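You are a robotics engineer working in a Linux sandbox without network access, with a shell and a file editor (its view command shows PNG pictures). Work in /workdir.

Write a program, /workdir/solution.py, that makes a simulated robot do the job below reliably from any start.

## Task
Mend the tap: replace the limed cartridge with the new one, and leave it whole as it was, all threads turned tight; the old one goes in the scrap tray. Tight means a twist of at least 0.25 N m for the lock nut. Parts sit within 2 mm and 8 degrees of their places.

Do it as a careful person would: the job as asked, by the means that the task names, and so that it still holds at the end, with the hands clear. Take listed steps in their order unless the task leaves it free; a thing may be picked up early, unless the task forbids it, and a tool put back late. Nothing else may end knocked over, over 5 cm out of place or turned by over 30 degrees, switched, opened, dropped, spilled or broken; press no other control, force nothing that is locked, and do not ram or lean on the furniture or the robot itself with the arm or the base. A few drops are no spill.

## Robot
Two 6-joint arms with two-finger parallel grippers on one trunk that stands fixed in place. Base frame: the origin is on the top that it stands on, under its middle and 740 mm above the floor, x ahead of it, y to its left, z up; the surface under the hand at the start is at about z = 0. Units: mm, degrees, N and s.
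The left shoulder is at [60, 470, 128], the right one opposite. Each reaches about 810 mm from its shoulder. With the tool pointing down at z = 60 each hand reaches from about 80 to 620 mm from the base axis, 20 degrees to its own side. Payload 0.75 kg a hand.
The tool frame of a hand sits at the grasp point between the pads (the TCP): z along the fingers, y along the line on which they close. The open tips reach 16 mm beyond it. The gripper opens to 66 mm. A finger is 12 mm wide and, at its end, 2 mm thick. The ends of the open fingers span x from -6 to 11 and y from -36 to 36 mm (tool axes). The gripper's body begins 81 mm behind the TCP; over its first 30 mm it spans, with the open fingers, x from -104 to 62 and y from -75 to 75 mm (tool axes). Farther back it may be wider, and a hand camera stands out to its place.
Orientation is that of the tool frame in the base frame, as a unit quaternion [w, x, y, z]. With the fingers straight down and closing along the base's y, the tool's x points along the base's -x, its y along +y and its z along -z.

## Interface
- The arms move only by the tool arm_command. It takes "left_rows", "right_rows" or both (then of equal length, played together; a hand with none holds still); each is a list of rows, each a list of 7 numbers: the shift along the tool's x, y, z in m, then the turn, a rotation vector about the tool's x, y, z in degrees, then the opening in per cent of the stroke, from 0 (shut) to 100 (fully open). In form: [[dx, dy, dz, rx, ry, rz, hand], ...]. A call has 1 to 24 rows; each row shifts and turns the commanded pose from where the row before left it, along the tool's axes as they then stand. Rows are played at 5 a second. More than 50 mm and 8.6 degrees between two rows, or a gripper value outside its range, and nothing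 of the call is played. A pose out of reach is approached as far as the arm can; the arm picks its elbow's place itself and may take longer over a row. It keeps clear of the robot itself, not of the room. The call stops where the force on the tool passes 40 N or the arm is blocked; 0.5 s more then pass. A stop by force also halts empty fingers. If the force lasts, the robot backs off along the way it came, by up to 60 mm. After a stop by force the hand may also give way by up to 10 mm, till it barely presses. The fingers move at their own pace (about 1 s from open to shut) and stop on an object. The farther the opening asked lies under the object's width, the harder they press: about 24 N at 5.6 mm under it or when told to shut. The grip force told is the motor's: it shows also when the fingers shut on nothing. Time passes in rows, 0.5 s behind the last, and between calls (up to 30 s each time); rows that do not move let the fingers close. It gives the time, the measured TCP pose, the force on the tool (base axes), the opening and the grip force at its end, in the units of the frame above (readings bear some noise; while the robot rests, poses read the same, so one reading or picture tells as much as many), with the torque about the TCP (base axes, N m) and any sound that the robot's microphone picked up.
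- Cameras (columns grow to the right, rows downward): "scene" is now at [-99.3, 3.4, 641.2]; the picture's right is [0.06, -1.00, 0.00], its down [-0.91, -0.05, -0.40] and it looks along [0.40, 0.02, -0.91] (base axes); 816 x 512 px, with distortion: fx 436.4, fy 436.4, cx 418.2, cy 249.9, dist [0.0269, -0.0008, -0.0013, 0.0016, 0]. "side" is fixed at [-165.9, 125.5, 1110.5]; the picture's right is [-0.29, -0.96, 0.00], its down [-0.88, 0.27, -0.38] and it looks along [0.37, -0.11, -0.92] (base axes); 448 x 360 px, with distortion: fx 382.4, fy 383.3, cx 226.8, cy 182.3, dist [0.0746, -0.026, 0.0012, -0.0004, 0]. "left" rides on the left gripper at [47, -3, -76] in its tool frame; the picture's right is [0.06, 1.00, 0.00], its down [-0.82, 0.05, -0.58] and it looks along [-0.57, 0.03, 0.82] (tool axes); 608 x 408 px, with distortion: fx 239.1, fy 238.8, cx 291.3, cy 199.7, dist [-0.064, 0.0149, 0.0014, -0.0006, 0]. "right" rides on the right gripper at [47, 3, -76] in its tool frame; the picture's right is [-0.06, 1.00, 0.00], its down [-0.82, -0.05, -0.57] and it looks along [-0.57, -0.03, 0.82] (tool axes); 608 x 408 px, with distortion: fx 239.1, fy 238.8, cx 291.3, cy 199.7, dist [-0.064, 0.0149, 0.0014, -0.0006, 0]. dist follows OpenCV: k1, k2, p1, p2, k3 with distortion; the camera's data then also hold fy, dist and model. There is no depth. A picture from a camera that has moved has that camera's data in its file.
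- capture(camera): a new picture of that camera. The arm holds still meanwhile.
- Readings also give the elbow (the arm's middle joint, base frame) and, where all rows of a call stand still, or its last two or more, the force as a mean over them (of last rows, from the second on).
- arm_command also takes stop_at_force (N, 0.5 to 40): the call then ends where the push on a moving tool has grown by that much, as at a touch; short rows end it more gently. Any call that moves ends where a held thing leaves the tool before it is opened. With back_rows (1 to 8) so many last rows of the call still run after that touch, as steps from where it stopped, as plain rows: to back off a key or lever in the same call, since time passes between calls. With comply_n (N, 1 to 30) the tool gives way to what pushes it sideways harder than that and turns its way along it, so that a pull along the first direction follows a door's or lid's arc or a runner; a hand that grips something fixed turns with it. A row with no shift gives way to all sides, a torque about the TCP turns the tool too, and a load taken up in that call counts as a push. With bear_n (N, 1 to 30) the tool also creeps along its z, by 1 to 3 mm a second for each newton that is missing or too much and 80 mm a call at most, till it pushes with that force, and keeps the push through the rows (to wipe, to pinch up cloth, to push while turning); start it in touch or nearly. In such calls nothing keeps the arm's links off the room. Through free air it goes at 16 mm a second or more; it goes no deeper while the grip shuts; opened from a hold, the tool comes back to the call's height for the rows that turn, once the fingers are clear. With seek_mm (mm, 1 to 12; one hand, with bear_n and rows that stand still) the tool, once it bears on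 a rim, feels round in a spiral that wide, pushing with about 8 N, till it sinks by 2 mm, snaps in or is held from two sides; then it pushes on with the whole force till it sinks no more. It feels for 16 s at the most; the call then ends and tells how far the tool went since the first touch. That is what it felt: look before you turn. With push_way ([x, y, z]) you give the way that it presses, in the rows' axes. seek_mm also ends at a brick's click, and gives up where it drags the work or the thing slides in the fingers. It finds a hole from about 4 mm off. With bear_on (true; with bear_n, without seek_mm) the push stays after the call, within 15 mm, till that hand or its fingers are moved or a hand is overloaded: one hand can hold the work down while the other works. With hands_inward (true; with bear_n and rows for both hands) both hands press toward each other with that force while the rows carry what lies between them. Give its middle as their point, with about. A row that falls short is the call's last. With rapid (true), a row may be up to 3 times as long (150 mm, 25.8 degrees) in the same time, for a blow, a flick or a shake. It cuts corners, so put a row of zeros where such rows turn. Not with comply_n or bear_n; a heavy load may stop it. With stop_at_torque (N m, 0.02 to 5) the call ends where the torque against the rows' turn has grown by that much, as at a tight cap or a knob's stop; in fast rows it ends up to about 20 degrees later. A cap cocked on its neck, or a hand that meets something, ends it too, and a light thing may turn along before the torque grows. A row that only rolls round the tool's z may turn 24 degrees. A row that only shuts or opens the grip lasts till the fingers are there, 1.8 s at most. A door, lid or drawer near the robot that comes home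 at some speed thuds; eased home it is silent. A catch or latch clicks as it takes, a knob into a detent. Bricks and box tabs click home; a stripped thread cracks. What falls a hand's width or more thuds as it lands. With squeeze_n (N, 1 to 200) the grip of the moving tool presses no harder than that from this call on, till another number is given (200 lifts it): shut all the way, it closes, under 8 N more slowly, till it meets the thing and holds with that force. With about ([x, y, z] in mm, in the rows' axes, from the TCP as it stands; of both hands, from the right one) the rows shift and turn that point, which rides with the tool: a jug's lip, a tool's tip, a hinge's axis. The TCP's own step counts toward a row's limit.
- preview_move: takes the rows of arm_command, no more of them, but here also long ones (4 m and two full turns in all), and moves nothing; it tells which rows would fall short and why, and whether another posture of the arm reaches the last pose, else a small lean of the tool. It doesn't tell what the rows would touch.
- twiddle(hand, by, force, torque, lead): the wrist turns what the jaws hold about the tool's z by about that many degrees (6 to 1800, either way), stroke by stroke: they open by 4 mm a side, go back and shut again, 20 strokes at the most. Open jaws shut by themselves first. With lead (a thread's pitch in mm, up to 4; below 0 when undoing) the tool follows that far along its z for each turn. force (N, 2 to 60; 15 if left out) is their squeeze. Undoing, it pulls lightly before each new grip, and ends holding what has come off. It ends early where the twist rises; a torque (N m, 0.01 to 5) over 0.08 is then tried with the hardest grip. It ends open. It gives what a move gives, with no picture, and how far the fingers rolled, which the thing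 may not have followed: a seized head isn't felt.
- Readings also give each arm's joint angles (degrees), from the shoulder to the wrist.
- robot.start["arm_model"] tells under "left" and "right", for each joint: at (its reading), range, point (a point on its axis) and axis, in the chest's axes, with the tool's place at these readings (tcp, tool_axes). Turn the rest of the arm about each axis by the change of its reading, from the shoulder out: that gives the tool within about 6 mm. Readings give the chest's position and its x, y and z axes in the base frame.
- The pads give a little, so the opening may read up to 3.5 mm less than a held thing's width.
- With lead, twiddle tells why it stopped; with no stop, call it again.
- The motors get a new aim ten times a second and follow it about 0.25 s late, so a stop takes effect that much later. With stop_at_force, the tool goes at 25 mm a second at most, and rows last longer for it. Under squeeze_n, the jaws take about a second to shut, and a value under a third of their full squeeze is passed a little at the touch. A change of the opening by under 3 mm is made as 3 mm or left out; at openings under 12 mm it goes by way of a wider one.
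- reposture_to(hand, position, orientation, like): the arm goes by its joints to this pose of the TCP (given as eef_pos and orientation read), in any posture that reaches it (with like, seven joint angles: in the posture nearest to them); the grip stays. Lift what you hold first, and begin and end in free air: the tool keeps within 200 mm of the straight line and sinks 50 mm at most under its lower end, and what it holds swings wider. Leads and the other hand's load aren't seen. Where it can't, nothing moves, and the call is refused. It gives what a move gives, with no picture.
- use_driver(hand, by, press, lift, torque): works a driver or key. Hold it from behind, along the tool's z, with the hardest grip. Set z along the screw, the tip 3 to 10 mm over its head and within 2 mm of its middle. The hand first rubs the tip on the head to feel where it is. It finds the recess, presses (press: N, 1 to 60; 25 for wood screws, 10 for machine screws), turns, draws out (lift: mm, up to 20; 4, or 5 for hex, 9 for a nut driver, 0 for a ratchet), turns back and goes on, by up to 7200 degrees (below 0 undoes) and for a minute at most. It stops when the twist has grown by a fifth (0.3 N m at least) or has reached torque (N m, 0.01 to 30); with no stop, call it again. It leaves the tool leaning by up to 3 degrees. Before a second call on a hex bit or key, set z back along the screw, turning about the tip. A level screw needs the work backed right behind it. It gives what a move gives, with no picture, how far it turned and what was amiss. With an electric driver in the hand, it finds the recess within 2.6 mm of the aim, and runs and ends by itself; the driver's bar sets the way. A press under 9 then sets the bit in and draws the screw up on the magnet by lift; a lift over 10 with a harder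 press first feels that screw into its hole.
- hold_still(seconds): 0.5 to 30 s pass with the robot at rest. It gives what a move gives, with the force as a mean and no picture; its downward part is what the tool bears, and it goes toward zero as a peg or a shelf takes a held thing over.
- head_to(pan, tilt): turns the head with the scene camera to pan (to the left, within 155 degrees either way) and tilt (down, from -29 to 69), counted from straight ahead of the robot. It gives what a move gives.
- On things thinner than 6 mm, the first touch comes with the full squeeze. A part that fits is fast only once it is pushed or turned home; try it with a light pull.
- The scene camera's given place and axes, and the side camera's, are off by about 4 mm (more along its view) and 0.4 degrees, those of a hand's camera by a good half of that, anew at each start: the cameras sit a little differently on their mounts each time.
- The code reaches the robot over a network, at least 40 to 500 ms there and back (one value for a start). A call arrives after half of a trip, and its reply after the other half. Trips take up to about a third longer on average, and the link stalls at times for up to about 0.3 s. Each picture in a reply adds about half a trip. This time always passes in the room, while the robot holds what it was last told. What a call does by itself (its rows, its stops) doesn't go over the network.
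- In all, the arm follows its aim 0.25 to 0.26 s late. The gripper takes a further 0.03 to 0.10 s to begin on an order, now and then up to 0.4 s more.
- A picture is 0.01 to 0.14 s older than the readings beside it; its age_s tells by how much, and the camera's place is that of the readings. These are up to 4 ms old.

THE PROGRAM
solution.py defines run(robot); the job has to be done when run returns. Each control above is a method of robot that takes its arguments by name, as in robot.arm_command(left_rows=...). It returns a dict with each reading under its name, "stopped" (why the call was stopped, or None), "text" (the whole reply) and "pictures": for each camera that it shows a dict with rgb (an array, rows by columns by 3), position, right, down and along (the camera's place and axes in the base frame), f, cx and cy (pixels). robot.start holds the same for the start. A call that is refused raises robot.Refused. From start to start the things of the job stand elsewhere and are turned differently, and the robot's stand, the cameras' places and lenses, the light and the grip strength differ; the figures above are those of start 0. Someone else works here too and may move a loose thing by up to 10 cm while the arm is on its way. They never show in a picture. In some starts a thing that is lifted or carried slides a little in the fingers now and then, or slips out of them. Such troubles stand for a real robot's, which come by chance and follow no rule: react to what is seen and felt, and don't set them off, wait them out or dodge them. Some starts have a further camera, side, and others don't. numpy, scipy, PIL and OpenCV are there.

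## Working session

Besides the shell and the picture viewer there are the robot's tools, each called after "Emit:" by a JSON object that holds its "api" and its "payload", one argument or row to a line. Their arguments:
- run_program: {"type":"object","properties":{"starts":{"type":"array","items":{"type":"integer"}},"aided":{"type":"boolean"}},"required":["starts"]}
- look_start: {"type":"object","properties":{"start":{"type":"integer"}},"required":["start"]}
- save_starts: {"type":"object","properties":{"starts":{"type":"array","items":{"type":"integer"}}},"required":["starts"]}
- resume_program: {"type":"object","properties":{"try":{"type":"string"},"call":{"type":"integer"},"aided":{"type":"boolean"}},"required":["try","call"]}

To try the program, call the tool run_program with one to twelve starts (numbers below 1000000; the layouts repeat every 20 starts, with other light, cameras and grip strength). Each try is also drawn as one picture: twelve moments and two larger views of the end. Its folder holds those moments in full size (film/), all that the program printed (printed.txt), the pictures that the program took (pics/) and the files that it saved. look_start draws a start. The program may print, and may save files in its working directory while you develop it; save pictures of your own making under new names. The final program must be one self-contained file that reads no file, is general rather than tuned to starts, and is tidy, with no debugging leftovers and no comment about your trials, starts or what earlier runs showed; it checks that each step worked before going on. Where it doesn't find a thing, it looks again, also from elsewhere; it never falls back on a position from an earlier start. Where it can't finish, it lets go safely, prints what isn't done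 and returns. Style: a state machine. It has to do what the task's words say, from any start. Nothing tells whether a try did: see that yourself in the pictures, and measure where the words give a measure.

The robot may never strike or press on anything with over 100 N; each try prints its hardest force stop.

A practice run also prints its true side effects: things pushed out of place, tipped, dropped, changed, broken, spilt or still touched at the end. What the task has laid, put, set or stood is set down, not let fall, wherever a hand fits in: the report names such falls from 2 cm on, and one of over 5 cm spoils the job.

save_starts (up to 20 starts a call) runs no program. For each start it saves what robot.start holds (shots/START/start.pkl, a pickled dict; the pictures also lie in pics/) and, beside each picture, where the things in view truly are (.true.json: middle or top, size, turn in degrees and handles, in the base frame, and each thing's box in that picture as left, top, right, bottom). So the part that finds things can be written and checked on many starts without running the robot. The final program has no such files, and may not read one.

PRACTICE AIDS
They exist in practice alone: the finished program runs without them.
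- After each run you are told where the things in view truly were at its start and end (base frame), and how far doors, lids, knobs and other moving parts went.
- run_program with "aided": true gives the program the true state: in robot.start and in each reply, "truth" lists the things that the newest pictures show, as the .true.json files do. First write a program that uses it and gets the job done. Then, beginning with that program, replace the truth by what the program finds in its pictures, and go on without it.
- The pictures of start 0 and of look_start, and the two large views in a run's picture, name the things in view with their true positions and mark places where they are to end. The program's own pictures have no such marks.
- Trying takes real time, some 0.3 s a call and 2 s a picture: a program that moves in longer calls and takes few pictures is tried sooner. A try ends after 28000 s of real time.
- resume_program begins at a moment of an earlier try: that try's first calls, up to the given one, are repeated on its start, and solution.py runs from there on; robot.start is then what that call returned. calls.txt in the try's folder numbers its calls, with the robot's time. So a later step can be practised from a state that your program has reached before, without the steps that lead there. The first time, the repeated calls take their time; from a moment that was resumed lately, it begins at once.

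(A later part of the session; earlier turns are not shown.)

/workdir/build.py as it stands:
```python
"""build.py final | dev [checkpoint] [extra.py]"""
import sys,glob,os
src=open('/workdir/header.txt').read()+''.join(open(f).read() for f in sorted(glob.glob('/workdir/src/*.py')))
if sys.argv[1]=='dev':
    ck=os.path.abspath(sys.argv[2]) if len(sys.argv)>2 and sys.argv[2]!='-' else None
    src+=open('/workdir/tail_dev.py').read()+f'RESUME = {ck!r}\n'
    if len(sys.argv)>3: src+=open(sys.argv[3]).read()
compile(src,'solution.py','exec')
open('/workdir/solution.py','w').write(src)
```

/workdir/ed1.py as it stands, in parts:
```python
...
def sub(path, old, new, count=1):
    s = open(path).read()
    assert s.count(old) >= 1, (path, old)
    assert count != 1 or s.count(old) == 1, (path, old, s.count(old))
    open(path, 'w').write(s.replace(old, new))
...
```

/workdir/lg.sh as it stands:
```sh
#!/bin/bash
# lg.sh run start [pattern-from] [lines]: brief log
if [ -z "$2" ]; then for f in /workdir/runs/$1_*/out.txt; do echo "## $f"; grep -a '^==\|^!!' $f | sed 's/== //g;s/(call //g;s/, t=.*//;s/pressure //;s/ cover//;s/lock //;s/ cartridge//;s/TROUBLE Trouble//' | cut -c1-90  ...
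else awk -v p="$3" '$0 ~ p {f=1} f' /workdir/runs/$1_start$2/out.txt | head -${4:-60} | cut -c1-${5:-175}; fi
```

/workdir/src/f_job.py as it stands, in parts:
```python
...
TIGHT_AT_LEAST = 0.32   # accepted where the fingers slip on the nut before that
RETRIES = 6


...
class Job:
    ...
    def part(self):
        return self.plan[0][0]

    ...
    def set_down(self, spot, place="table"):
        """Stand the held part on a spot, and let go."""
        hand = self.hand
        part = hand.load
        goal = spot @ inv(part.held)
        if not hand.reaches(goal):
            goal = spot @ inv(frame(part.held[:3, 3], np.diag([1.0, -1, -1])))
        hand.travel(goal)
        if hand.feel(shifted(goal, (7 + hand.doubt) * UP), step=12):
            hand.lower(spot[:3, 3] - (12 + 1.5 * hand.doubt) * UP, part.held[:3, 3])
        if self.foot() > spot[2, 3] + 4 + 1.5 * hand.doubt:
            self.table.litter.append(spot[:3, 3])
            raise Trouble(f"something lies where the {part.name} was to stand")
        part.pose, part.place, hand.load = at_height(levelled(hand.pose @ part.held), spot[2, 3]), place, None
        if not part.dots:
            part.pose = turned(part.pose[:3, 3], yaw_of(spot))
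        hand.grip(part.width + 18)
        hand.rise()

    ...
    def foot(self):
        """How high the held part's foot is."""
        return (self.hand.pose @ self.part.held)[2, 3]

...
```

```bash
cd /workdir && grep -a -n -B22 -A22 'lock nut slipped' runs/048_start16/out.txt | sed 's/  */ /g;s/{.*//' | cut -c1-170; echo; grep -a -n -B16 -A4 'not in its place' runs/048_start16/out.txt | sed 's/  */ /g;s/{.*//' | cut -c1-170 | head -50
```

```text
502- [444] l1 opening=65 [25.9 287.1 65.9][0.2 0.3] y-179.8 F=[0 0 2] Mz=0.05 w=66.0 
503- [445] l2 sforce=12 [26.5 287.3 50.3][0.1 0.1] y-179.9 F=[ 1 -1 2] Mz=0.04 w=66.0 
504- [447] LOOK lock nut=[ 33.4 289. 15. ]/-57.0
505- sight_round lock nut: [27.2 287.4 0.2][-0.1 -0.1] y0.1 (0.51, 0.87, True)
506- [448] l3 sforce=12 [25.3 286.9 31.][-0.2 -0.1] y179.8 F=[ 0 -1 3] Mz=-0.01 w=66.0 
507- [449] l2 [25.1 286.9 28.6][-0. 0.] y179.4 F=[ 1 -1 2] Mz=0.02 w=66.0 
508- [450] l2 [25.4 286.9 25.4][-0.2 0.1] y179.5 F=[-1 1 2] Mz=0.02 w=66.0 
509- [451] l2 [25.6 286.7 24.9][-0. 0.] y179.5 F=[0 0 2] Mz=0.03 w=66.0 
510- [452] l2 [25. 287. 23.8][-0.1 0.] y179.5 F=[1 1 2] Mz=0.01 w=66.0 
511- [453] l1 opening=0 [25.1 287.1 23.8][-0.1 0.1] y179.4 F=[0 1 0] Mz=-0.04 w=46.4 
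512- [454] l2 [25.1 286.8 39.7][-0.3 0.1] y179.2 F=[ 0 0 -4] Mz=0.05 w=46.4 
513-!! SABOTAGE lock nut up 16
514-!! caught again 46.8
515- [456] l18 [23.7 289.4 179.][-0.4 0.1] y178.9 F=[ 1 0 -4] Mz=-0.04 w=46.8 
516-== fit lock nut (call 456, t=740)
517- [457] l11 [-1.2 -1.5 177.8][0.5 0.7] y179.7 F=[-3 8 -4] Mz=-0.05 w=46.8 
518- [459] LOOK lock nut=[ 7.4 1. 150. ]/-57.0
519- sight_round lock nut: None (0.24, 0.32, True)
520-== park lock nut (call 459, t=744)
521- [461] LOOK lock nut=[ 7.4 1. 150. ]/-57.0
522- sight_round lock nut: None (0.24, 0.33, True)
523- [462] l8 [1.2 76.2 178.8][-0. 1.1] y-179.9 F=[-1 2 -1] Mz=0.04 w=0.0 STOP row 4 (left hand): the held thing left the tool; the co 
524:!! TROUBLE Slip the lock nut slipped
525:!! TROUBLE Slip the lock nut slipped
526-== after_slip lock nut (call 462, t=749)
527- [463] l1 opening=0 [1.4 75.9 178.8][0. 1.] y-179.9 F=[ 0 -1 -1] Mz=0.01 w=0.0 
528- [464] l1 opening=53 [1.6 75.6 178.9][0.1 0.9] y-179.9 F=[-1 0 -2] Mz=0.03 w=53.2 
529- [465] l3 [1.9 75.2 195.9][0.1 0.9] y-179.8 F=[ 1 0 -2] Mz=-0.03 w=53.2 
530-== fetch lock nut (call 465, t=753)
531- [466] l1 opening=66 [2. 75.2 196.8][0.2 0.9] y-179.8 F=[ 0 0 -3] Mz=-0.01 w=66.0 
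532- [467] l3 [-22.6 76.2 182.4][0. -0.1] y-178.9 F=[ 3 -7 0] Mz=-0.05 w=66.0 
533- [469] LOOK lock nut=[ 5.4 21. 122. ]/-41.0
534- sight_round lock nut: None (0.14, 0.33, False)
535- [470] l6 [-82.9 -28.4 184.][0.5 0.1] y-179.2 F=[-2 8 -2] Mz=-0.08 w=66.0 
536- [472] LOOK lock nut=[ 5.4 21. 122. ]/-41.0
537- sight_round lock nut: None (0.24, 0.39, False)
538- [473] l7 [64.5 78.2 178.3][-0.4 0.1] y-178.6 F=[ 4 -5 0] Mz=0.07 w=66.0 
539- [475] LOOK lock nut=[ 5.4 21. 122. ]/-41.0
540- sight_round lock nut: None (0.17, 0.29, False)
541- [476] l7 [-109.6 77.3 183.5][0.2 0.] y-179.3 F=[ 2 -6 1] Mz=-0.04 w=66.0 
542- [478] LOOK lock nut=[ 5.4 21. 122. ]/-41.0
543- sight_round lock nut: None (0.15, 0.33, False)
544- [479] l6 [-21.6 196.4 182.3][-0. -0.8] y-179.1 F=[ 3 -5 1] Mz=0.07 w=66.0 
545- [481] LOOK lock nut=[ 5.4 21. 122. ]/-41.0
546- sight_round lock nut: None (0.13, 0.31, False)
547- [482] l13 [-21.2 -47. 178.9][-0. 0.3] y-179.7 F=[-2 10 -4] Mz=-0.09 w=66.0 

311- [280] l2 [-0.9 -1.9 150.4][-0. -1.3] y178.8 F=[ 1 -6 11] Mz=-0.03 w=22.4 
312- [281] l2 [-0.9 -1.9 150.3][0. -1.3] y178.7 F=[-1 0 10] Mz=-0.04 w=22.4 
313- [282] l2 [-1. -1.7 150.3][0.1 -1.4] y178.8 F=[ 2 -4 13] Mz=0.08 w=22.4 
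314- [283] l2 [-1. -1.4 150.1][0.3 -1.6] y178.7 F=[ 1 -5 15] Mz=0.0 w=22.4 
315- [284] l23 bear_n=1.8 [-1.3 0.9 126.3][-0. 0.1] y178.0 F=[ 1 -1 0] Mz=-0.07 w=22.4 
316- [285] l2 [-0.8 0.8 123.3][0. 0.2] y178.2 F=[ 0 -1 2] Mz=-0.05 w=22.4 
317- [286] l2 [-0.7 0.9 121.9][0.1 0.1] y178.2 F=[ 0 -2 6] Mz=-0.04 w=22.4 
318- [287] l2 [-0.3 0.7 121.8][0.2 0.1] y178.3 F=[ 2 -6 8] Mz=-0.07 w=22.4 
319- [288] l2 [-0.4 0.8 121.7][0.2 -0.] y178.4 F=[ 2 -5 10] Mz=-0.07 w=22.4 
320- [289] l4 bear_n=5 [-0.3 0.9 121.7][0.1 -0.] y178.4 F=[ 1 -1 4] Mz=-0.02 w=22.4 
321- [290] l1 opening=38.6 [-1.5 2.8 120.4][-0.2 0.7] y178.5 F=[-1 2 0] Mz=-0.09 w=38.4 
322-== inspect new cartridge (call 290, t=497)
323- [291] l5 [-2.2 3.2 149.9][-0.6 1.2] y178.4 F=[-1 1 -2] Mz=-0.01 w=38.4 
324- [292] l2 [1.7 0.2 160.4][0.2 0.1] y-179.7 F=[-1 2 -3] Mz=-0.07 w=38.4 
325- [294] LOOK cartridge=[ 6.5 2.8 97. ]/-99.0
326- sight_dots new cartridge: [0.5 0.3 56.7][0. 0.] y-8.7
327:!! TROUBLE Trouble the new cartridge is not in its place
328-== recover new cartridge (call 294, t=501)
329- [295] l1 opening=52.4 [2.4 0.3 160.8][0.2 0.1] y-179.5 F=[ 0 0 -2] Mz=-0.05 w=52.4 
330- [296] l3 [2. 0.2 181.7][0.1 -0.2] y-179.5 F=[-4 7 -2] Mz=-0.03 w=52.4 
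331-== pull new cartridge (call 296, t=504)
```

```bash
cd /workdir && cat ed1.py && cat > e6.py <<'EOF'
from ed1 import *
sub(J, "if self.foot() > spot[2, 3] + 4 + 1.5 * hand.doubt:", "if self.foot() > spot[2, 3] + min(part.height, SLIDE) + 1.5 * hand.doubt:")
sub(J, "RETRIES = 6\n", "SLIDE = 22.0            # how far a part can slide down in the fingers and still be held\nRETRIES = 6\n")
EOF
python3 e6.py && python3 build.py dev -
```

```text
import re
def sub(path, old, new, count=1):
    s = open(path).read()
    assert s.count(old) >= 1, (path, old)
    assert count != 1 or s.count(old) == 1, (path, old, s.count(old))
    open(path, 'w').write(s.replace(old, new))
H, J, P, T = 'src/c_hand.py', 'src/f_job.py', 'src/d_parts.py', 'src/e_table.py'
```

Emit:
{"api": "run_program", "payload": {
  "starts": [41,42,43,46,47,48,49,50,53,57,59,60],
  "aided": true
}}

```text
start 41: the program ran to its end; ended at 947 s after 539 calls; force stops 0; side effects: none; picture: runs/049_start41/film.png
truly, at the start (base frame, mm): cartridge middle [276.0, 255.0, 40.0], turned -128.0 degrees; dome cover middle [238.0, 120.0, 95.0], turned -90.0 degrees; tap lever middle [204.0, 120.0, 132.0], turned -90.0 degrees; scrap tray top [247.0, -105.0, 4.0], turned -116.0 degrees; toilet roll middle [418.0, -500.0, 49.0], turned -11.0 degrees; leaflet middle [469.0, 132.0, 133.0], turned -85.0 degrees; airer arm middle [498.0, -220.0, 6.0], turned 6.0 degrees
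truly, at the end (base frame, mm): cartridge middle [238.0, 120.0, 93.0], turned -92.0 degrees; dome cover middle [237.0, 120.0, 95.0], turned -88.0 degrees; tap lever middle [87.0, 213.0, 17.0], turned -90.0 degrees; limed cartridge middle [242.0, -104.0, 44.0], turned -91.0 degrees; scrap tray top [247.0, -105.0, 4.0], turned -116.0 degrees; toilet roll middle [418.0, -500.0, 49.0], turned -11.0 degrees; airer arm middle [498.0, -220.0, 6.0], turned 6.0 degrees; leaflet middle [469.0, 132.0, 133.0], turned -85.0 degrees
The lever is on the table.
The dome cover is on the table.
The lock nut is on the table.
The pressure ring is on the table.
The limed cartridge is in the tray.
The new cartridge is on the tap.
The pressure ring is on the tap.
The lock nut is on the tap.
The dome cover is on the tap.
Setback: the lever is no longer where it was.
Setback: the lever is no longer where it was.
Setback: the lever is no longer where it was.
Setback: the lever is no longer where it was.
Setback: the lever is no longer where it was.
Setback: the lever is no longer where it was.
Setback: the lever is no longer where it was.
Not done: lever to the tap.

start 42: the program ran to its end; ended at 876 s after 490 calls; force stops 0; side effects: none; picture: runs/049_start42/film.png
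truly, at the start (base frame, mm): cartridge middle [270.0, 116.0, 40.0], turned -53.0 degrees; dome cover middle [388.0, 70.0, 95.0], turned -90.0 degrees; tap lever middle [354.0, 70.0, 132.0], turned -90.0 degrees; scrap tray top [255.0, -80.0, 4.0], turned -121.0 degrees; scrap tray middle [255.0, -80.0, 15.0], turned -121.0 degrees; leaflet middle [635.0, 14.0, 133.0], turned -91.0 degrees
truly, at the end (base frame, mm): cartridge middle [388.0, 70.0, 93.0], turned -93.0 degrees; dome cover middle [387.0, 70.0, 95.0], turned -91.0 degrees; tap lever middle [354.0, 70.0, 133.0], turned -90.0 degrees; limed cartridge middle [258.0, -81.0, 44.0], turned -89.0 degrees; scrap tray top [255.0, -80.0, 4.0], turned -121.0 degrees; toilet roll middle [568.0, -550.0, 49.0], turned -11.0 degrees
The lever is on the table.
The dome cover is on the table.
The lock nut is on the table.
The pressure ring is on the table.
The limed cartridge is in the tray.
The new cartridge is on the tap.
The pressure ring is on the tap.
Setback: the lock nut is no longer where it was.
The lock nut is on the tap.
The dome cover is on the tap.
The lever is on the tap.
The tap is mended.

start 43: the program ran to its end; ended at 763 s after 463 calls; force stops 0; side effects: none; picture: runs/049_start43/film.png
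truly, at the start (base frame, mm): cartridge middle [199.0, 155.0, 40.0], turned 49.0 degrees; dome cover middle [338.0, 120.0, 95.0], turned -90.0 degrees; tap lever middle [304.0, 120.0, 132.0], turned -90.0 degrees; scrap tray top [249.0, -147.0, 4.0], turned -61.0 degrees; toilet roll middle [518.0, -500.0, 49.0], turned -11.0 degrees; leaflet middle [564.0, 68.0, 133.0], turned -98.0 degrees
truly, at the end (base frame, mm): cartridge middle [338.0, 120.0, 93.0], turned -93.0 degrees; dome cover middle [338.0, 121.0, 95.0], turned -89.0 degrees; tap lever middle [304.0, 120.0, 132.0], turned -91.0 degrees; limed cartridge middle [255.0, -150.0, 44.0], turned -90.0 degrees; scrap tray top [249.0, -147.0, 4.0], turned -61.0 degrees; toilet roll middle [518.0, -500.0, 49.0], turned -11.0 degrees; scrap tray middle [249.0, -147.0, 15.0], turned -61.0 degrees
The lever is on the table.
The dome cover is on the table.
The lock nut is on the table.
The pressure ring is on the table.
The limed cartridge is in the tray.
The new cartridge is on the tap.
The pressure ring is on the tap.
The lock nut is on the tap.
The dome cover is on the tap.
The lever is on the tap.
The tap is mended.

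start 46: the program ran to its end; ended at 467 s after 244 calls; force stops 0; side effects: none; picture: runs/049_start46/film.png
truly, at the start (base frame, mm): cartridge middle [94.0, 196.0, 40.0], turned -95.0 degrees; dome cover middle [188.0, 70.0, 95.0], turned -90.0 degrees; tap lever middle [154.0, 70.0, 132.0], turned -90.0 degrees; scrap tray top [91.0, -208.0, 4.0], turned -79.0 degrees; toilet roll middle [368.0, -550.0, 49.0], turned -11.0 degrees; leaflet middle [424.0, -1.0, 133.0], turned -81.0 degrees; airer arm middle [448.0, -270.0, 6.0], turned 6.0 degrees
truly, at the end (base frame, mm): cartridge middle [94.0, 196.0, 40.0], turned -95.0 degrees; pressure ring middle [199.0, -74.0, 5.0], turned -88.0 degrees; dome cover middle [188.0, 187.0, 19.0], turned -89.0 degrees; tap lever middle [227.0, 259.0, 17.0], turned -91.0 degrees; lock nut middle [332.0, 332.0, 15.0], turned -34.0 degrees; limed cartridge middle [68.0, -81.0, 18.0], turned -40.0 degrees; scrap tray top [91.0, -208.0, 4.0], turned -79.0 degrees; toilet roll middle [368.0, -550.0, 49.0], turned -11.0 degrees; airer arm middle [448.0, -270.0, 6.0], turned 6.0 degrees; scrap tray middle [91.0, -208.0, 15.0], turned -79.0 degrees
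The lever is on the table.
The dome cover is on the table.
The lock nut is on the table.
The pressure ring is on the table.
Setback: the limed cartridge slipped.
Setback: the hand was stopped on its way.
Setback: the hand was stopped on its way.
Setback: the hand was stopped on its way.
Setback: the hand was stopped on its way.
Setback: the hand was stopped on its way.
Setback: the hand was stopped on its way.
Not done: limed cartridge to the tray, new cartridge to the tap, pressure ring to the tap, lock nut to the tap, dome cover to the tap, lever to the tap.

start 47: the program ran to its end; ended at 768 s after 459 calls; force stops 0; side effects: none; picture: runs/049_start47/film.png
truly, at the start (base frame, mm): cartridge middle [195.0, 272.0, 40.0], turned -146.0 degrees; dome cover middle [288.0, 120.0, 95.0], turned -90.0 degrees; tap lever middle [254.0, 120.0, 132.0], turned -90.0 degrees; scrap tray top [219.0, -97.0, 4.0], turned -109.0 degrees; toilet roll middle [468.0, -500.0, 49.0], turned -11.0 degrees; leaflet middle [523.0, 124.0, 133.0], turned -98.0 degrees
truly, at the end (base frame, mm): cartridge middle [288.0, 120.0, 93.0], turned -92.0 degrees; dome cover middle [288.0, 120.0, 95.0], turned -92.0 degrees; tap lever middle [254.0, 121.0, 132.0], turned -91.0 degrees; limed cartridge middle [218.0, -94.0, 44.0], turned -94.0 degrees; scrap tray top [219.0, -97.0, 4.0], turned -109.0 degrees; toilet roll middle [468.0, -500.0, 49.0], turned -11.0 degrees; airer arm middle [548.0, -220.0, 6.0], turned 6.0 degrees
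The lever is on the table.
The dome cover is on the table.
The lock nut is on the table.
The pressure ring is on the table.
The limed cartridge is in the tray.
The new cartridge is on the tap.
The pressure ring is on the tap.
The lock nut is on the tap.
The dome cover is on the tap.
The lever is on the tap.
The tap is mended.

start 48: the program ran to its end; ended at 761 s after 439 calls; force stops 0; side effects: none; picture: runs/049_start48/film.png
truly, at the start (base frame, mm): cartridge middle [293.0, 163.0, 40.0], turned 29.0 degrees; dome cover middle [188.0, 70.0, 95.0], turned -90.0 degrees; tap lever middle [154.0, 70.0, 132.0], turned -90.0 degrees; scrap tray top [21.0, -180.0, 4.0], turned -129.0 degrees; leaflet middle [443.0, 102.0, 133.0], turned -90.0 degrees; toilet roll middle [368.0, -550.0, 49.0], turned -11.0 degrees; airer arm middle [448.0, -270.0, 6.0], turned 6.0 degrees
truly, at the end (base frame, mm): cartridge middle [188.0, 70.0, 93.0], turned -93.0 degrees; dome cover middle [187.0, 70.0, 95.0], turned -90.0 degrees; tap lever middle [154.0, 70.0, 133.0], turned -90.0 degrees; limed cartridge middle [10.0, -166.0, 44.0], turned -83.0 degrees; scrap tray top [21.0, -180.0, 4.0], turned -129.0 degrees; toilet roll middle [368.0, -550.0, 49.0], turned -11.0 degrees; airer arm middle [448.0, -270.0, 6.0], turned 6.0 degrees; leaflet middle [443.0, 102.0, 133.0], turned -90.0 degrees
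The lever is on the table.
The dome cover is on the table.
The lock nut is on the table.
The pressure ring is on the table.
Setback: the hand was stopped on its way.
The limed cartridge is in the tray.
The new cartridge is on the tap.
The pressure ring is on the tap.
The lock nut is on the tap.
The dome cover is on the tap.
The lever is on the tap.
The tap is mended.

start 49: the program ran to its end; ended at 808 s after 474 calls; force stops 0; side effects: none; picture: runs/049_start49/film.png
truly, at the start (base frame, mm): cartridge middle [340.0, 116.0, 40.0], turned 75.0 degrees; dome cover middle [238.0, 170.0, 95.0], turned -90.0 degrees; tap lever middle [204.0, 170.0, 132.0], turned -90.0 degrees; scrap tray top [231.0, -19.0, 4.0], turned -109.0 degrees; toilet roll middle [418.0, -450.0, 49.0], turned -11.0 degrees; leaflet middle [529.0, 116.0, 133.0], turned -87.0 degrees
truly, at the end (base frame, mm): cartridge middle [238.0, 170.0, 93.0], turned -93.0 degrees; dome cover middle [237.0, 170.0, 95.0], turned -91.0 degrees; tap lever middle [204.0, 170.0, 133.0], turned -89.0 degrees; limed cartridge middle [234.0, -18.0, 44.0], turned -91.0 degrees; scrap tray top [231.0, -19.0, 4.0], turned -109.0 degrees; toilet roll middle [418.0, -450.0, 49.0], turned -11.0 degrees
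The lever is on the table.
The dome cover is on the table.
The lock nut is on the table.
The pressure ring is on the table.
The limed cartridge is in the tray.
The new cartridge is on the tap.
The pressure ring is on the tap.
Setback: the lock nut is no longer where it was.
Setback: the lock nut has to be taken anew.
The lock nut is on the tap.
The dome cover is on the tap.
Setback: the lever slipped.
The lever is on the tap.
The tap is mended.

start 50: the program ran to its end; ended at 880 s after 484 calls; force stops 0; side effects: none; picture: runs/049_start50/film.png
truly, at the start (base frame, mm): cartridge middle [240.0, 143.0, 40.0], turned 48.0 degrees; dome cover middle [338.0, 170.0, 95.0], turned -90.0 degrees; tap lever middle [304.0, 170.0, 132.0], turned -90.0 degrees; scrap tray top [167.0, -73.0, 4.0], turned -87.0 degrees; toilet roll middle [518.0, -450.0, 49.0], turned -11.0 degrees; leaflet middle [567.0, 106.0, 133.0], turned -86.0 degrees
truly, at the end (base frame, mm): cartridge middle [338.0, 170.0, 93.0], turned -88.0 degrees; dome cover middle [338.0, 170.0, 95.0], turned -89.0 degrees; tap lever middle [304.0, 169.0, 132.0], turned -88.0 degrees; limed cartridge middle [163.0, -74.0, 44.0], turned -90.0 degrees; scrap tray top [167.0, -73.0, 4.0], turned -87.0 degrees; toilet roll middle [518.0, -450.0, 49.0], turned -11.0 degrees
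The lever is on the table.
The dome cover is on the table.
The lock nut is on the table.
The pressure ring is on the table.
The limed cartridge is in the tray.
Setback: the new cartridge has to be taken anew.
The new cartridge is on the tap.
The pressure ring is on the tap.
Setback: the lock nut is no longer where it was.
The lock nut is on the tap.
The dome cover is on the tap.
The lever is on the tap.
The tap is mended.

start 53: the program ran to its end; ended at 749 s after 463 calls; force stops 0; side effects: none; picture: runs/049_start53/film.png
truly, at the start (base frame, mm): cartridge middle [221.0, 274.0, 40.0], turned -34.0 degrees; dome cover middle [338.0, 120.0, 95.0], turned -90.0 degrees; tap lever middle [304.0, 120.0, 132.0], turned -90.0 degrees; scrap tray top [172.0, -59.0, 4.0], turned -84.0 degrees; toilet roll middle [518.0, -500.0, 49.0], turned -11.0 degrees; leaflet middle [551.0, 73.0, 133.0], turned -93.0 degrees
truly, at the end (base frame, mm): cartridge middle [338.0, 120.0, 93.0], turned -89.0 degrees; dome cover middle [338.0, 120.0, 95.0], turned -89.0 degrees; tap lever middle [304.0, 119.0, 132.0], turned -88.0 degrees; limed cartridge middle [170.0, -55.0, 44.0], turned -89.0 degrees; scrap tray top [172.0, -59.0, 4.0], turned -84.0 degrees; toilet roll middle [518.0, -500.0, 49.0], turned -11.0 degrees
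The lever is on the table.
The dome cover is on the table.
The lock nut is on the table.
The pressure ring is on the table.
The limed cartridge is in the tray.
Setback: the new cartridge is not in its place.
The new cartridge is on the tap.
The pressure ring is on the tap.
The lock nut is on the tap.
Setback: the dome cover is no longer where it was.
The dome cover is on the tap.
The lever is on the tap.
The tap is mended.

start 57: the program ran to its end; ended at 767 s after 449 calls; force stops 0; side effects: none; picture: runs/049_start57/film.png
truly, at the start (base frame, mm): cartridge middle [207.0, 380.0, 40.0], turned -162.0 degrees; dome cover middle [288.0, 170.0, 95.0], turned -90.0 degrees; tap lever middle [254.0, 170.0, 132.0], turned -90.0 degrees; scrap tray top [194.0, -15.0, 4.0], turned -96.0 degrees; toilet roll middle [468.0, -450.0, 49.0], turned -11.0 degrees; leaflet middle [500.0, 221.0, 133.0], turned -93.0 degrees
truly, at the end (base frame, mm): cartridge middle [288.0, 170.0, 93.0], turned -91.0 degrees; dome cover middle [288.0, 170.0, 95.0], turned -90.0 degrees; tap lever middle [254.0, 171.0, 132.0], turned -91.0 degrees; limed cartridge middle [196.0, -18.0, 44.0], turned -89.0 degrees; scrap tray top [194.0, -15.0, 4.0], turned -96.0 degrees; toilet roll middle [468.0, -450.0, 49.0], turned -11.0 degrees; leaflet middle [500.0, 221.0, 133.0], turned -93.0 degrees
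The lever is on the table.
The dome cover is on the table.
The lock nut is on the table.
The pressure ring is on the table.
The limed cartridge is in the tray.
Setback: the new cartridge has to be taken anew.
The new cartridge is on the tap.
The pressure ring is on the tap.
The lock nut is on the tap.
The dome cover is on the tap.
The lever is on the tap.
The tap is mended.

start 59: the program ran to its end; ended at 1081 s after 509 calls; force stops 0; side effects: none; picture: runs/049_start59/film.png
truly, at the start (base frame, mm): cartridge middle [216.0, 109.0, 40.0], turned -117.0 degrees; dome cover middle [288.0, 20.0, 95.0], turned -90.0 degrees; tap lever middle [254.0, 20.0, 132.0], turned -90.0 degrees; scrap tray top [174.0, -204.0, 4.0], turned -102.0 degrees; scrap tray middle [174.0, -204.0, 15.0], turned -102.0 degrees; leaflet middle [571.0, 116.0, 133.0], turned -86.0 degrees
truly, at the end (base frame, mm): cartridge middle [288.0, 20.0, 93.0], turned -90.0 degrees; dome cover middle [288.0, 21.0, 95.0], turned -89.0 degrees; tap lever middle [254.0, 20.0, 132.0], turned -90.0 degrees; limed cartridge middle [180.0, -214.0, 44.0], turned -88.0 degrees; scrap tray top [174.0, -203.0, 4.0], turned -102.0 degrees; toilet roll middle [468.0, -600.0, 49.0], turned -11.0 degrees; airer arm middle [548.0, -320.0, 6.0], turned 6.0 degrees; scrap tray middle [174.0, -203.0, 15.0], turned -102.0 degrees
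The lever is on the table.
The dome cover is on the table.
The lock nut is on the table.
The pressure ring is on the table.
The limed cartridge is in the tray.
Setback: the new cartridge has to be taken anew.
The new cartridge is on the tap.
The pressure ring is on the tap.
The lock nut is on the tap.
The dome cover is on the tap.
The lever is on the tap.
The tap is mended.

start 60: the program ran to its end; ended at 841 s after 483 calls; force stops 0; side effects: none; picture: runs/049_start60/film.png
truly, at the start (base frame, mm): cartridge middle [274.0, 257.0, 40.0], turned 58.0 degrees; dome cover middle [238.0, 170.0, 95.0], turned -90.0 degrees; tap lever middle [204.0, 170.0, 132.0], turned -90.0 degrees; scrap tray top [226.0, -127.0, 4.0], turned -107.0 degrees; toilet roll middle [418.0, -450.0, 49.0], turned -11.0 degrees; leaflet middle [485.0, 219.0, 133.0], turned -103.0 degrees
truly, at the end (base frame, mm): cartridge middle [136.0, 377.0, 17.0], turned 144.0 degrees; pressure ring middle [72.0, 218.0, 5.0], turned -90.0 degrees; dome cover middle [217.0, 36.0, 19.0], turned -90.0 degrees; tap lever middle [278.0, 280.0, 17.0], turned 36.0 degrees; lock nut middle [359.0, 337.0, 15.0], turned -38.0 degrees; limed cartridge middle [226.0, -113.0, 44.0], turned -96.0 degrees; scrap tray top [226.0, -127.0, 4.0], turned -107.0 degrees; toilet roll middle [418.0, -450.0, 49.0], turned -11.0 degrees; leaflet middle [485.0, 219.0, 133.0], turned -103.0 degrees
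Setback: the lever slipped.
The lever is on the table.
The dome cover is on the table.
The lock nut is on the table.
The pressure ring is on the table.
Setback: the limed cartridge slipped.
The limed cartridge is in the tray.
Setback: the new cartridge is not to be found.
Setback: the new cartridge is not to be found.
Setback: the new cartridge is not to be found.
Setback: the new cartridge is not to be found.
Setback: the new cartridge is not to be found.
Setback: the new cartridge is not to be found.
Setback: the new cartridge is not to be found.
Not done: new cartridge to the tap, pressure ring to the tap, lock nut to the tap, dome cover to the tap, lever to the tap.
```

```bash
cd /workdir; ./lg.sh 049 41 '== fetch lever' 34 170 | sed 's/  */ /g;s/{.*//'; echo ------46; grep -a -B16 -A40 -m1 'cartridge slipped' runs/049_start46/out.txt | sed 's/  */ /g;s/{.*//' | cut -c1-190
```

```text
== fetch lever (call 446, t=786)
 [447] l1 opening=66 [-2.7 1.2 104.5][0.2 0.6] y179.5 F=[0 1 0] Mz=-0.07 w=66.0 
 [448] l9 [-3.3 2.2 173.5][-0.2 1.6] y179.4 F=[ 0 1 -3] Mz=0.0 w=66.0 
 [449] l7 [-143.9 97.1 184.9][0.5 -0.5] y179.6 F=[ 1 -4 0] Mz=-0.09 w=66.0 
 [451] LOOK tap lever=[-146.6 99.4 17. ]/-90.0
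 sight_dots lever: [-115.6 95.5 -0.5][0. 0.] y-1.1
 [452] l3 [-116.6 95.4 180.5][0.1 0.3] y178.9 F=[-2 4 -2] Mz=0.05 w=66.0 
 [453] l8 sforce=12 [-115.7 95. 71.2][-0.1 -0.2] y179.2 F=[ 0 -2 2] Mz=0.1 w=66.0 
 [455] LOOK tap lever=[-146.6 99.4 17. ]/-90.0
 sight_dots lever: [-118.2 94.3 -10.1][0. 0.] y-0.1
 [456] l1 opening=61 [-115.8 95.1 70.6][-0.1 -0.2] y179.2 F=[-1 -2 1] Mz=0.0 w=60.9 
 [457] l2 sforce=12 [-120. 94.7 43.7][-0.1 0.2] y179.5 F=[0 0 2] Mz=-0.04 w=60.9 
 [459] LOOK tap lever=[-146.6 99.4 17. ]/-90.0
 sight_dots lever: None
!! TROUBLE Trouble the lever is no longer where it was
== recover lever (call 459, t=807)
 [460] l1 opening=74.9 [-120.4 94.5 42.8][-0. 0.1] y179.8 F=[-1 -1 2] Mz=-0.05 w=66.0 
 [461] l15 [-121.1 95.4 181.7][0.2 0.2] y179.9 F=[ 0 0 -2] Mz=0.05 w=66.0 
== fetch lever (call 461, t=812)
 [462] l1 opening=66 [-121. 95.2 182.][0.2 0.1] y179.9 F=[ 0 0 -3] Mz=0.05 w=66.0 
 [463] l2 [-143.4 93.5 183.2][0.2 -0.2] y179.9 F=[ 1 -4 2] Mz=-0.09 w=66.0 
 [465] LOOK tap lever=[-146.6 99.4 17. ]/-90.0
 sight_dots lever: [-115.4 95.2 -1.][0. 0.] y-1.4
 [466] l3 [-117.6 95.8 180.6][-0.3 0.3] y178.8 F=[-1 4 -2] Mz=0.02 w=66.0 
 [467] l8 sforce=12 [-119.4 94.4 69.5][-0.1 0.] y178.1 F=[ 0 -1 2] Mz=0.06 w=66.0 
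 [469] LOOK tap lever=[-146.6 99.4 17. ]/-90.0
 sight_dots lever: None
!! TROUBLE Trouble the lever is no longer where it was
== recover lever (call 469, t=825)
 [470] l1 opening=80 [-119.5 95. 68.8][-0.1 0.1] y178.1 F=[0 0 1] Mz=0.02 w=66.0 
 [471] l12 [-119.9 96.9 181.6][-0.1 -0.1] y177.5 F=[ 0 0 -2] Mz=0.06 w=66.0 
== fetch lever (call 471, t=830)
 [472] l1 opening=66 [-119.8 96.7 182.][-0. -0.1] y177.5 F=[ 0 0 -3] Mz=0.08 w=66.0 
 [473] l2 [-140.2 95.7 184.4][0.2 -0.2] y178.7 F=[ 1 -3 1] Mz=-0.06 w=66.0 
------46
 sight_cartridge limed cartridge: [-79.9 -129. 4.5][2.6 1.1] y64.2 (1.15,)
 [181] r2 [-73.6 -145.6 181.8][0.8 -1.1] y-121.2 F=[ 0 -2 -3] Mz=-0.08 w=65.9 
 [182] r2 [-77.5 -129.5 180.8][0. -0.5] y-125.3 F=[-1 -7 -2] Mz=0.07 w=65.9 
 [183] r4 sforce=12 [-78.2 -127.3 123.2][0.1 0.1] y-125.7 F=[0 1 1] Mz=0.09 w=65.9 
 [185] LOOK limed cartridge=[ -69.9 -125.9 40. ]/-30.0
 sight_cartridge limed cartridge: [-76. -127. 4.2][2.3 0.4] y64.7 (1.28,)
 [186] r1 opening=40.6 [-78.1 -127.8 122.][0.1 -0.1] y-125.7 F=[0 0 2] Mz=0.02 w=41.0 
 [187] r2 sforce=12 [-73.7 -127.9 103.9][-0. 0.] y-125.8 F=[0 1 3] Mz=-0.08 w=41.0 
 [189] LOOK limed cartridge=[ -69.9 -125.9 40. ]/-30.0
 sight_cartridge limed cartridge: [-75.2 -127. 4.2][2.4 0.4] y64.3 (1.28,)
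 [190] r4 sforce=12 [-73.3 -127.8 75.7][0. 0.] y-125.4 F=[0 1 2] Mz=-0.1 w=41.0 
 [191] r2 [-73.3 -127.9 74.][-0. 0.] y-125.4 F=[0 2 3] Mz=-0.09 w=41.0 
 [192] r2 [-73.4 -128.1 70.8][0. 0.1] y-125.4 F=[0 1 2] Mz=-0.08 w=41.0 
 [193] r2 [-73.2 -128.3 67.7][-0. -0.2] y-125.3 F=[ 0 -1 2] Mz=-0.05 w=41.0 
 [194] r1 opening=0 [-73.8 -129. 68.][-0.2 -0.4] y-125.4 F=[-1 -4 0] Mz=0.0 w=22.6 
 [195] r12 [-72.9 -129. 146.4][-0. -0.2] y-125.5 F=[1 5 0] Mz=0.0 w=0.0 STOP row 9 (right hand): the held thing left the tool; the c 
!! TROUBLE Slip the limed cartridge slipped
== after_slip limed cartridge (call 195, t=349)
 [196] r1 opening=0 [-73.5 -130.9 145.1][-0.2 -1.] y-125.5 F=[-1 -5 -2] Mz=-0.01 w=0.0 
 [197] r1 opening=28.6 [-73.5 -130.4 144.7][-0.3 -1.] y-125.5 F=[-1 -4 0] Mz=-0.05 w=29.1 
 [198] r6 [-72.8 -129.9 190.5][-0.4 -1.5] y-125.6 F=[ 0 0 -3] Mz=0.03 w=29.1 
== fetch limed cartridge (call 198, t=353)
 [199] r1 opening=66 [-72.9 -130. 191.3][-0.4 -1.5] y-125.6 F=[ 0 0 -3] Mz=0.04 w=65.9 
 [200] r24 [-63.5 -139.6 188.3][-0.2 -0.6] y89.3 F=[1 5 1] Mz=0.04 w=65.9 
 [201] r24 [-56.5 -149.2 183.3][-0.1 0.4] y-56.1 F=[1 6 0] Mz=0.06 w=65.9 
 [202] r1 [-56.5 -149.6 183.3][-0.1 0.3] y-56.2 F=[ 0 5 -1] Mz=0.1 w=65.9 
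 [204] LOOK limed cartridge=[-127.9 -154.9 18. ]/-40.0
 sight_cartridge limed cartridge: None (0.77,)
 sight_cartridge limed cartridge: None (0.81,)
 [205] r5 [16. -155.8 182.7][-0.2 -0.1] y-85.9 F=[-2 -5 -1] Mz=0.07 w=65.9 
 [207] LOOK limed cartridge=[-127.9 -154.9 18. ]/-40.0
 sight_cartridge limed cartridge: None (0.0,)
 sight_cartridge limed cartridge: None (0.75,)
 [208] r24 [-42.4 -163.5 183.][0.1 -0.2] y65.5 F=[2 6 1] Mz=-0.05 w=65.9 
 [209] r15 [-76.7 -168.4 182.4][0.1 0.1] y154.3 F=[1 6 1] Mz=-0.12 w=65.9 
 [211] LOOK limed cartridge=[-127.9 -154.9 18. ]/-40.0
 sight_cartridge limed cartridge: [-193.7 -80.4 -15.4][-3.6 0.7] y110.8 (1.04,)
 [212] r15 [-162.2 -107.9 181.7][0.4 -0.3] y-138.2 F=[ 1 -6 -1] Mz=-0.08 w=65.9 
!! TROUBLE Trouble the hand was stopped on its way
== recover limed cartridge (call 212, t=391)
 [213] r1 opening=79.9 [-162.3 -107.6 181.7][0.4 -0.2] y-138.2 F=[ 0 -3 -1] Mz=-0.01 w=65.9 
== fetch limed cartridge (call 213, t=392)
 [214] r1 opening=66 [-162.4 -107.5 181.9][0.3 -0.2] y-138.2 F=[ 1 -3 -2] Mz=-0.07 w=65.9 
 [215] r6 [-27.7 -48.5 182.6][-0.3 0.2] y-159.3 F=[-2 -9 -4] Mz=0.04 w=65.9 
 [217] LOOK limed cartridge=[-127.9 -154.9 18. ]/-40.0
 sight_cartridge limed cartridge: None (0.0,)
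 sight_cartridge limed cartridge: [-140.7 -220.3 0.4][6.6 -0.3] y-15.0 (0.9,)
 [218] r24 [-153.4 -54.4 179.2][0.2 -0.4] y121.4 F=[ 2 2 -1] Mz=0.24 w=65.9 
!! TROUBLE Trouble the hand was stopped on its way
== recover limed cartridge (call 218, t=403)
 [219] r1 opening=79.9 [-153.6 -54.5 179.3][0.2 -0.4] y121.4 F=[ 3 2 -1] Mz=0.26 w=65.9 
== fetch limed cartridge (call 219, t=404)
 [220] r1 opening=66 [-153.8 -54.5 179.6][0.2 -0.4] y121.4 F=[2 2 0] Mz=0.23 w=65.9 
 [221] r17 [-33.1 -46.2 180.9][-0.5 0.1] y-158.6 F=[ -2 -10 -3] Mz=-0.05 w=65.9 
 [223] LOOK limed cartridge=[-127.9 -154.9 18. ]/-40.0
 sight_cartridge limed cartridge: None (0.0,)
 sight_cartridge limed cartridge: None (0.76,)
```

```bash
cd /workdir && grep -a 'LOOK cartridge\|^==\|^!!' runs/049_start60/out.txt | head -42 | sed 's/  */ /g;s/{.*//' | cut -c1-150; cat sv.py | head -40
```

```text
== look_round lever (call 0, t=0)
== survey lever (call 0, t=0)
== pull lever (call 24, t=33)
== park lever (call 33, t=49)
!! TROUBLE Slip the lever slipped
== after_slip lever (call 36, t=53)
== pull dome cover (call 39, t=57)
== park dome cover (call 48, t=72)
== unscrew lock nut (call 60, t=94)
== pull lock nut (call 101, t=172)
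== park lock nut (call 110, t=192)
== pull pressure ring (call 121, t=214)
== park pressure ring (call 134, t=232)
== pull limed cartridge (call 146, t=255)
!! TROUBLE Slip the limed cartridge slipped
== after_slip limed cartridge (call 155, t=269)
== recover limed cartridge (call 156, t=270)
== scrap limed cartridge (call 157, t=272)
== fetch limed cartridge (call 168, t=6)
== scrap limed cartridge (call 185, t=330)
== check_tray limed cartridge (call 203, t=361)
== fetch new cartridge (call 207, t=298)
 [212] LOOK cartridge=[-99.4 207.7 17. ]/144.0
 [215] LOOK cartridge=[-99.4 207.7 17. ]/144.0
 [218] LOOK cartridge=[-99.4 207.7 17. ]/144.0
 [221] LOOK cartridge=[-99.4 207.7 17. ]/144.0
 [225] LOOK cartridge=[-99.4 207.7 17. ]/144.0
 [228] LOOK cartridge=[-99.4 207.7 17. ]/144.0
 [231] LOOK cartridge=[-99.4 207.7 17. ]/144.0
 [234] LOOK cartridge=[-99.4 207.7 17. ]/144.0
 [237] LOOK cartridge=[-99.4 207.7 17. ]/144.0
 [240] LOOK cartridge=[-99.4 207.7 17. ]/144.0
 [243] LOOK cartridge=[-99.4 207.7 17. ]/144.0
 [246] LOOK cartridge=[-99.4 207.7 17. ]/144.0
!! TROUBLE Trouble the new cartridge is not to be found
== recover new cartridge (call 246, t=439)
== fetch new cartridge (call 247, t=441)
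 [251] LOOK cartridge=[-99.4 207.7 17. ]/144.0
 [254] LOOK cartridge=[-99.4 207.7 17. ]/144.0
 [257] LOOK cartridge=[-99.4 207.7 17. ]/144.0
 [260] LOOK cartridge=[-99.4 207.7 17. ]/144.0
 [264] LOOK cartridge=[-99.4 207.7 17. ]/144.0
"""sv.py run start n1 n2 ... : show sightings (crop round the result/guess)"""
from dev import *
import sys
def sights(d):
    out=[]
    with open(d+'/sights.pkl','rb') as f:
        while True:
            try: out.append(pickle.load(f))
            except EOFError: return out
def snapv(d,n):
    s=pickle.load(open(f'{d}/snap_{n:03d}.pkl','rb')); v=View(s['pic'],s['pose']); v.s=s
    v.hide_fingers(s['mount'],s['width'])
    return v
PARTS={p.name:p for p in tap_parts()}
def tile(v,cam,part,poses,size=400,txt='',half=None):
    c=v.project(apply(poses[0],[0,0,part.height/2]),cam); e=norm(v.project(apply(poses[0],circle(part.radius,part.height/2)),cam)-c,axis=1).max()
    h=half or e*1.7; k=size/(2*h); M=np.array([[k,0,size/2-k*c[0]],[0,k,size/2-k*c[1]]])
    im=cv2.warpAffine((255*(np.clip(v.rgb,0,255)/255)**.75).astype(np.uint8)[:,:,::-1],M,(size,size),flags=cv2.INTER_CUBIC)
    for pose,col in zip(poses,[(0,255,0),(0,0,255),(255,255,0)]):
        if pose is None: continue
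        loc=inv(pose)@cam
        if part.shape: pts,_,seen=outline(part,loc[:3,3]); pts=pts[seen]
        else: pts=np.vstack([[[0,part.dots[0]/2,part.dots[1]],[0,-part.dots[0]/2,part.dots[1]]],circle(part.radius,0)])
        for p in v.project(pts,loc): cv2.circle(im,tuple((M@[*p,1]).round().astype(int)),1,col,-1)
    cv2.putText(im,txt,(3,14),0,.5,(0,255,255),1); return im
def sheet(ims,cols=4,out='v/m.png'):
    ims=ims+[0*ims[0]]*(-len(ims)%cols); cv2.imwrite(out,np.vstack([np.hstack(ims[i:i+cols]) for i in range(0,len(ims),cols)]))
if __name__=='__main__':
    d=f'runs/{sys.argv[1]}_start{sys.argv[2]}'; ns=list(map(int,sys.argv[3:])); ims=[]
    for name,n,cam,pn,a,k,r in sights(d):
        if n in ns: ims.append(tile(snapv(d,n),cam,PARTS[pn],[r,None] if r is not None else [a[0],a[0]],txt=f'{n} {pn}'))
    sheet(ims,min(4,len(ims)))
```

```bash
cd /workdir && ./lg.sh 049 60 '== pull lever' 22 170 | sed 's/  */ /g;s/{.*//' | tail -14; grep -a -B4 -A6 -m1 'cartridge slipped' runs/049_start60/out.txt | sed 's/  */ /g;s/{.*//' | cut -c1-190; echo; grep -a -B7 -A8 -m1 'lever slipped' runs/049_start49/out.txt | sed 's/  */ /g;s/{.*//' | cut -c1-190; cat runs/049_start60/printed.txt | head -3; ls runs/049_start60 | grep -v snap_ | grep -v ck_
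```

```text
 [32] l6 sforce=16 [-1.5 0.7 157.9][-0.5 0.9] y-179.1 F=[ 0 1 -3] Mz=-0.03 w=42.8 
 [33] l3 [-1. -0. 183.3][-0.5 0.9] y-179.0 F=[ 1 -1 -3] Mz=-0.05 w=42.8 
== park lever (call 33, t=49)
 [35] LOOK tap lever=[-31.5 0.3 181. ]/-90.0
 sight_dots lever: [0.7 -0.2 17.8][-0.4 0.] y-178.4
 [36] l8 [69.1 118.5 186.8][-0.3 -0.7] y-178.3 F=[1 0 1] Mz=0.02 w=0.0 STOP row 5 (left hand): the held thing left the tool; the co 
!! TROUBLE Slip the lever slipped
== after_slip lever (call 36, t=53)
 [37] l1 opening=0 [69.1 118.6 186.7][-0.4 -0.7] y-178.3 F=[ 0 -1 -1] Mz=0.03 w=0.0 
 [38] l1 opening=49 [68.6 119.6 186.9][-0.5 -0.3] y-178.2 F=[ 1 0 -1] Mz=0.0 w=49.1 
 [39] l2 [68.3 119.9 197.][-0.7 -0.2] y-178.3 F=[ 0 0 -3] Mz=0.02 w=49.1 
== pull dome cover (call 39, t=57)
 [40] l1 opening=71 [68.2 119.2 197.7][-0.8 -0.4] y-178.3 F=[-1 -1 -2] Mz=0.05 w=65.9 
 [41] l6 [0.5 -0.5 181.2][0.3 0.2] y-179.4 F=[-2 5 -1] Mz=-0.03 w=65.9 
 [152] l2 [0. -0.1 119.7][-0.3 -0.4] y-179.2 F=[-1 0 1] Mz=-0.02 w=40.7 
 [153] l2 [0.1 -0.2 118.9][-0.2 -0.6] y-179.2 F=[ 1 -2 2] Mz=-0.04 w=40.7 
 [154] l1 opening=0 [0.7 -0.1 118.8][-0.1 -0.6] y-179.2 F=[-1 0 0] Mz=0.09 w=22.7 
 [155] l9 sforce=16 [0.9 -0.5 148.4][-0.1 -0.6] y-179.3 F=[ 0 -1 0] Mz=-0.02 w=8.0 STOP row 8 (left hand): the held thing left the tool; the co 
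!! TROUBLE Slip the limed cartridge slipped
== after_slip limed cartridge (call 155, t=269)
 [156] l1 opening=0 [1.3 -0.6 148.3][0. -0.6] y-179.3 F=[ 0 -1 0] Mz=0.04 w=8.0 
== recover limed cartridge (call 156, t=270)
 [157] l6 [1. -0.7 194.9][0. -0.4] y-179.2 F=[ 0 0 -4] Mz=-0.03 w=8.0 
== scrap limed cartridge (call 157, t=272)
 [159] LOOK limed cartridge=[ 2.6 -0.3 146. ]/-89.0

 [424] LOOK tap lever=[ 52.6 147. 17. ]/-91.0
 sight_dots lever: [87.5 144.1 0.6][0. 0.] y0.2
 [425] l4 sforce=12 [85.4 143.1 27.7][-0.1 -0.2] y-179.7 F=[1 0 2] Mz=0.03 w=60.9 
 [426] l2 [85.9 143.9 24.3][0.1 0.] y-180.0 F=[0 0 1] Mz=-0.01 w=60.9 
 [427] l2 [86.2 143.5 21.5][-0. 0.1] y-180.0 F=[1 0 3] Mz=0.04 w=60.9 
 [428] l1 opening=0 [86. 143.7 21.4][-0. 0.2] y180.0 F=[-2 0 2] Mz=-0.04 w=42.9 
 [429] l17 [85. 144.6 64.4][-0.1 0.3] y179.7 F=[0 0 0] Mz=-0.01 w=0.0 STOP row 6 (left hand): the held thing left the tool; the co 
!! TROUBLE Slip the lever slipped
== after_slip lever (call 429, t=738)
 [430] l1 opening=0 [85. 144.6 64.4][-0.1 0.3] y179.7 F=[1 0 0] Mz=-0.05 w=0.0 
 [431] l1 opening=49 [84.7 144.7 64.4][-0.2 0.4] y179.7 F=[-2 1 0] Mz=-0.03 w=49.2 
 [432] l14 [83.6 143.6 195.4][-0.7 0.3] y179.3 F=[ 0 0 -2] Mz=0.0 w=49.2 
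== fetch lever (call 432, t=744)
 [433] l1 opening=66 [84.3 144.2 196.9][-0.3 0.4] y179.2 F=[ 2 0 -2] Mz=-0.07 w=66.0 
 [434] l3 [61.7 144. 183.8][0.2 -0.3] y179.9 F=[ 5 -2 2] Mz=-0.04 w=66.0 
 [436] LOOK tap lever=[ 55.6 147. 17. ]/-91.0
Setback: the lever slipped.
The lever is on the table.
The dome cover is on the table.
calls.txt
film
film.png
out.txt
pics
printed.txt
sights.pkl
solution.py
```

```bash
cd /workdir && python3 sv.py 049 41 451 455 459 469
```

```text
(no output)
```

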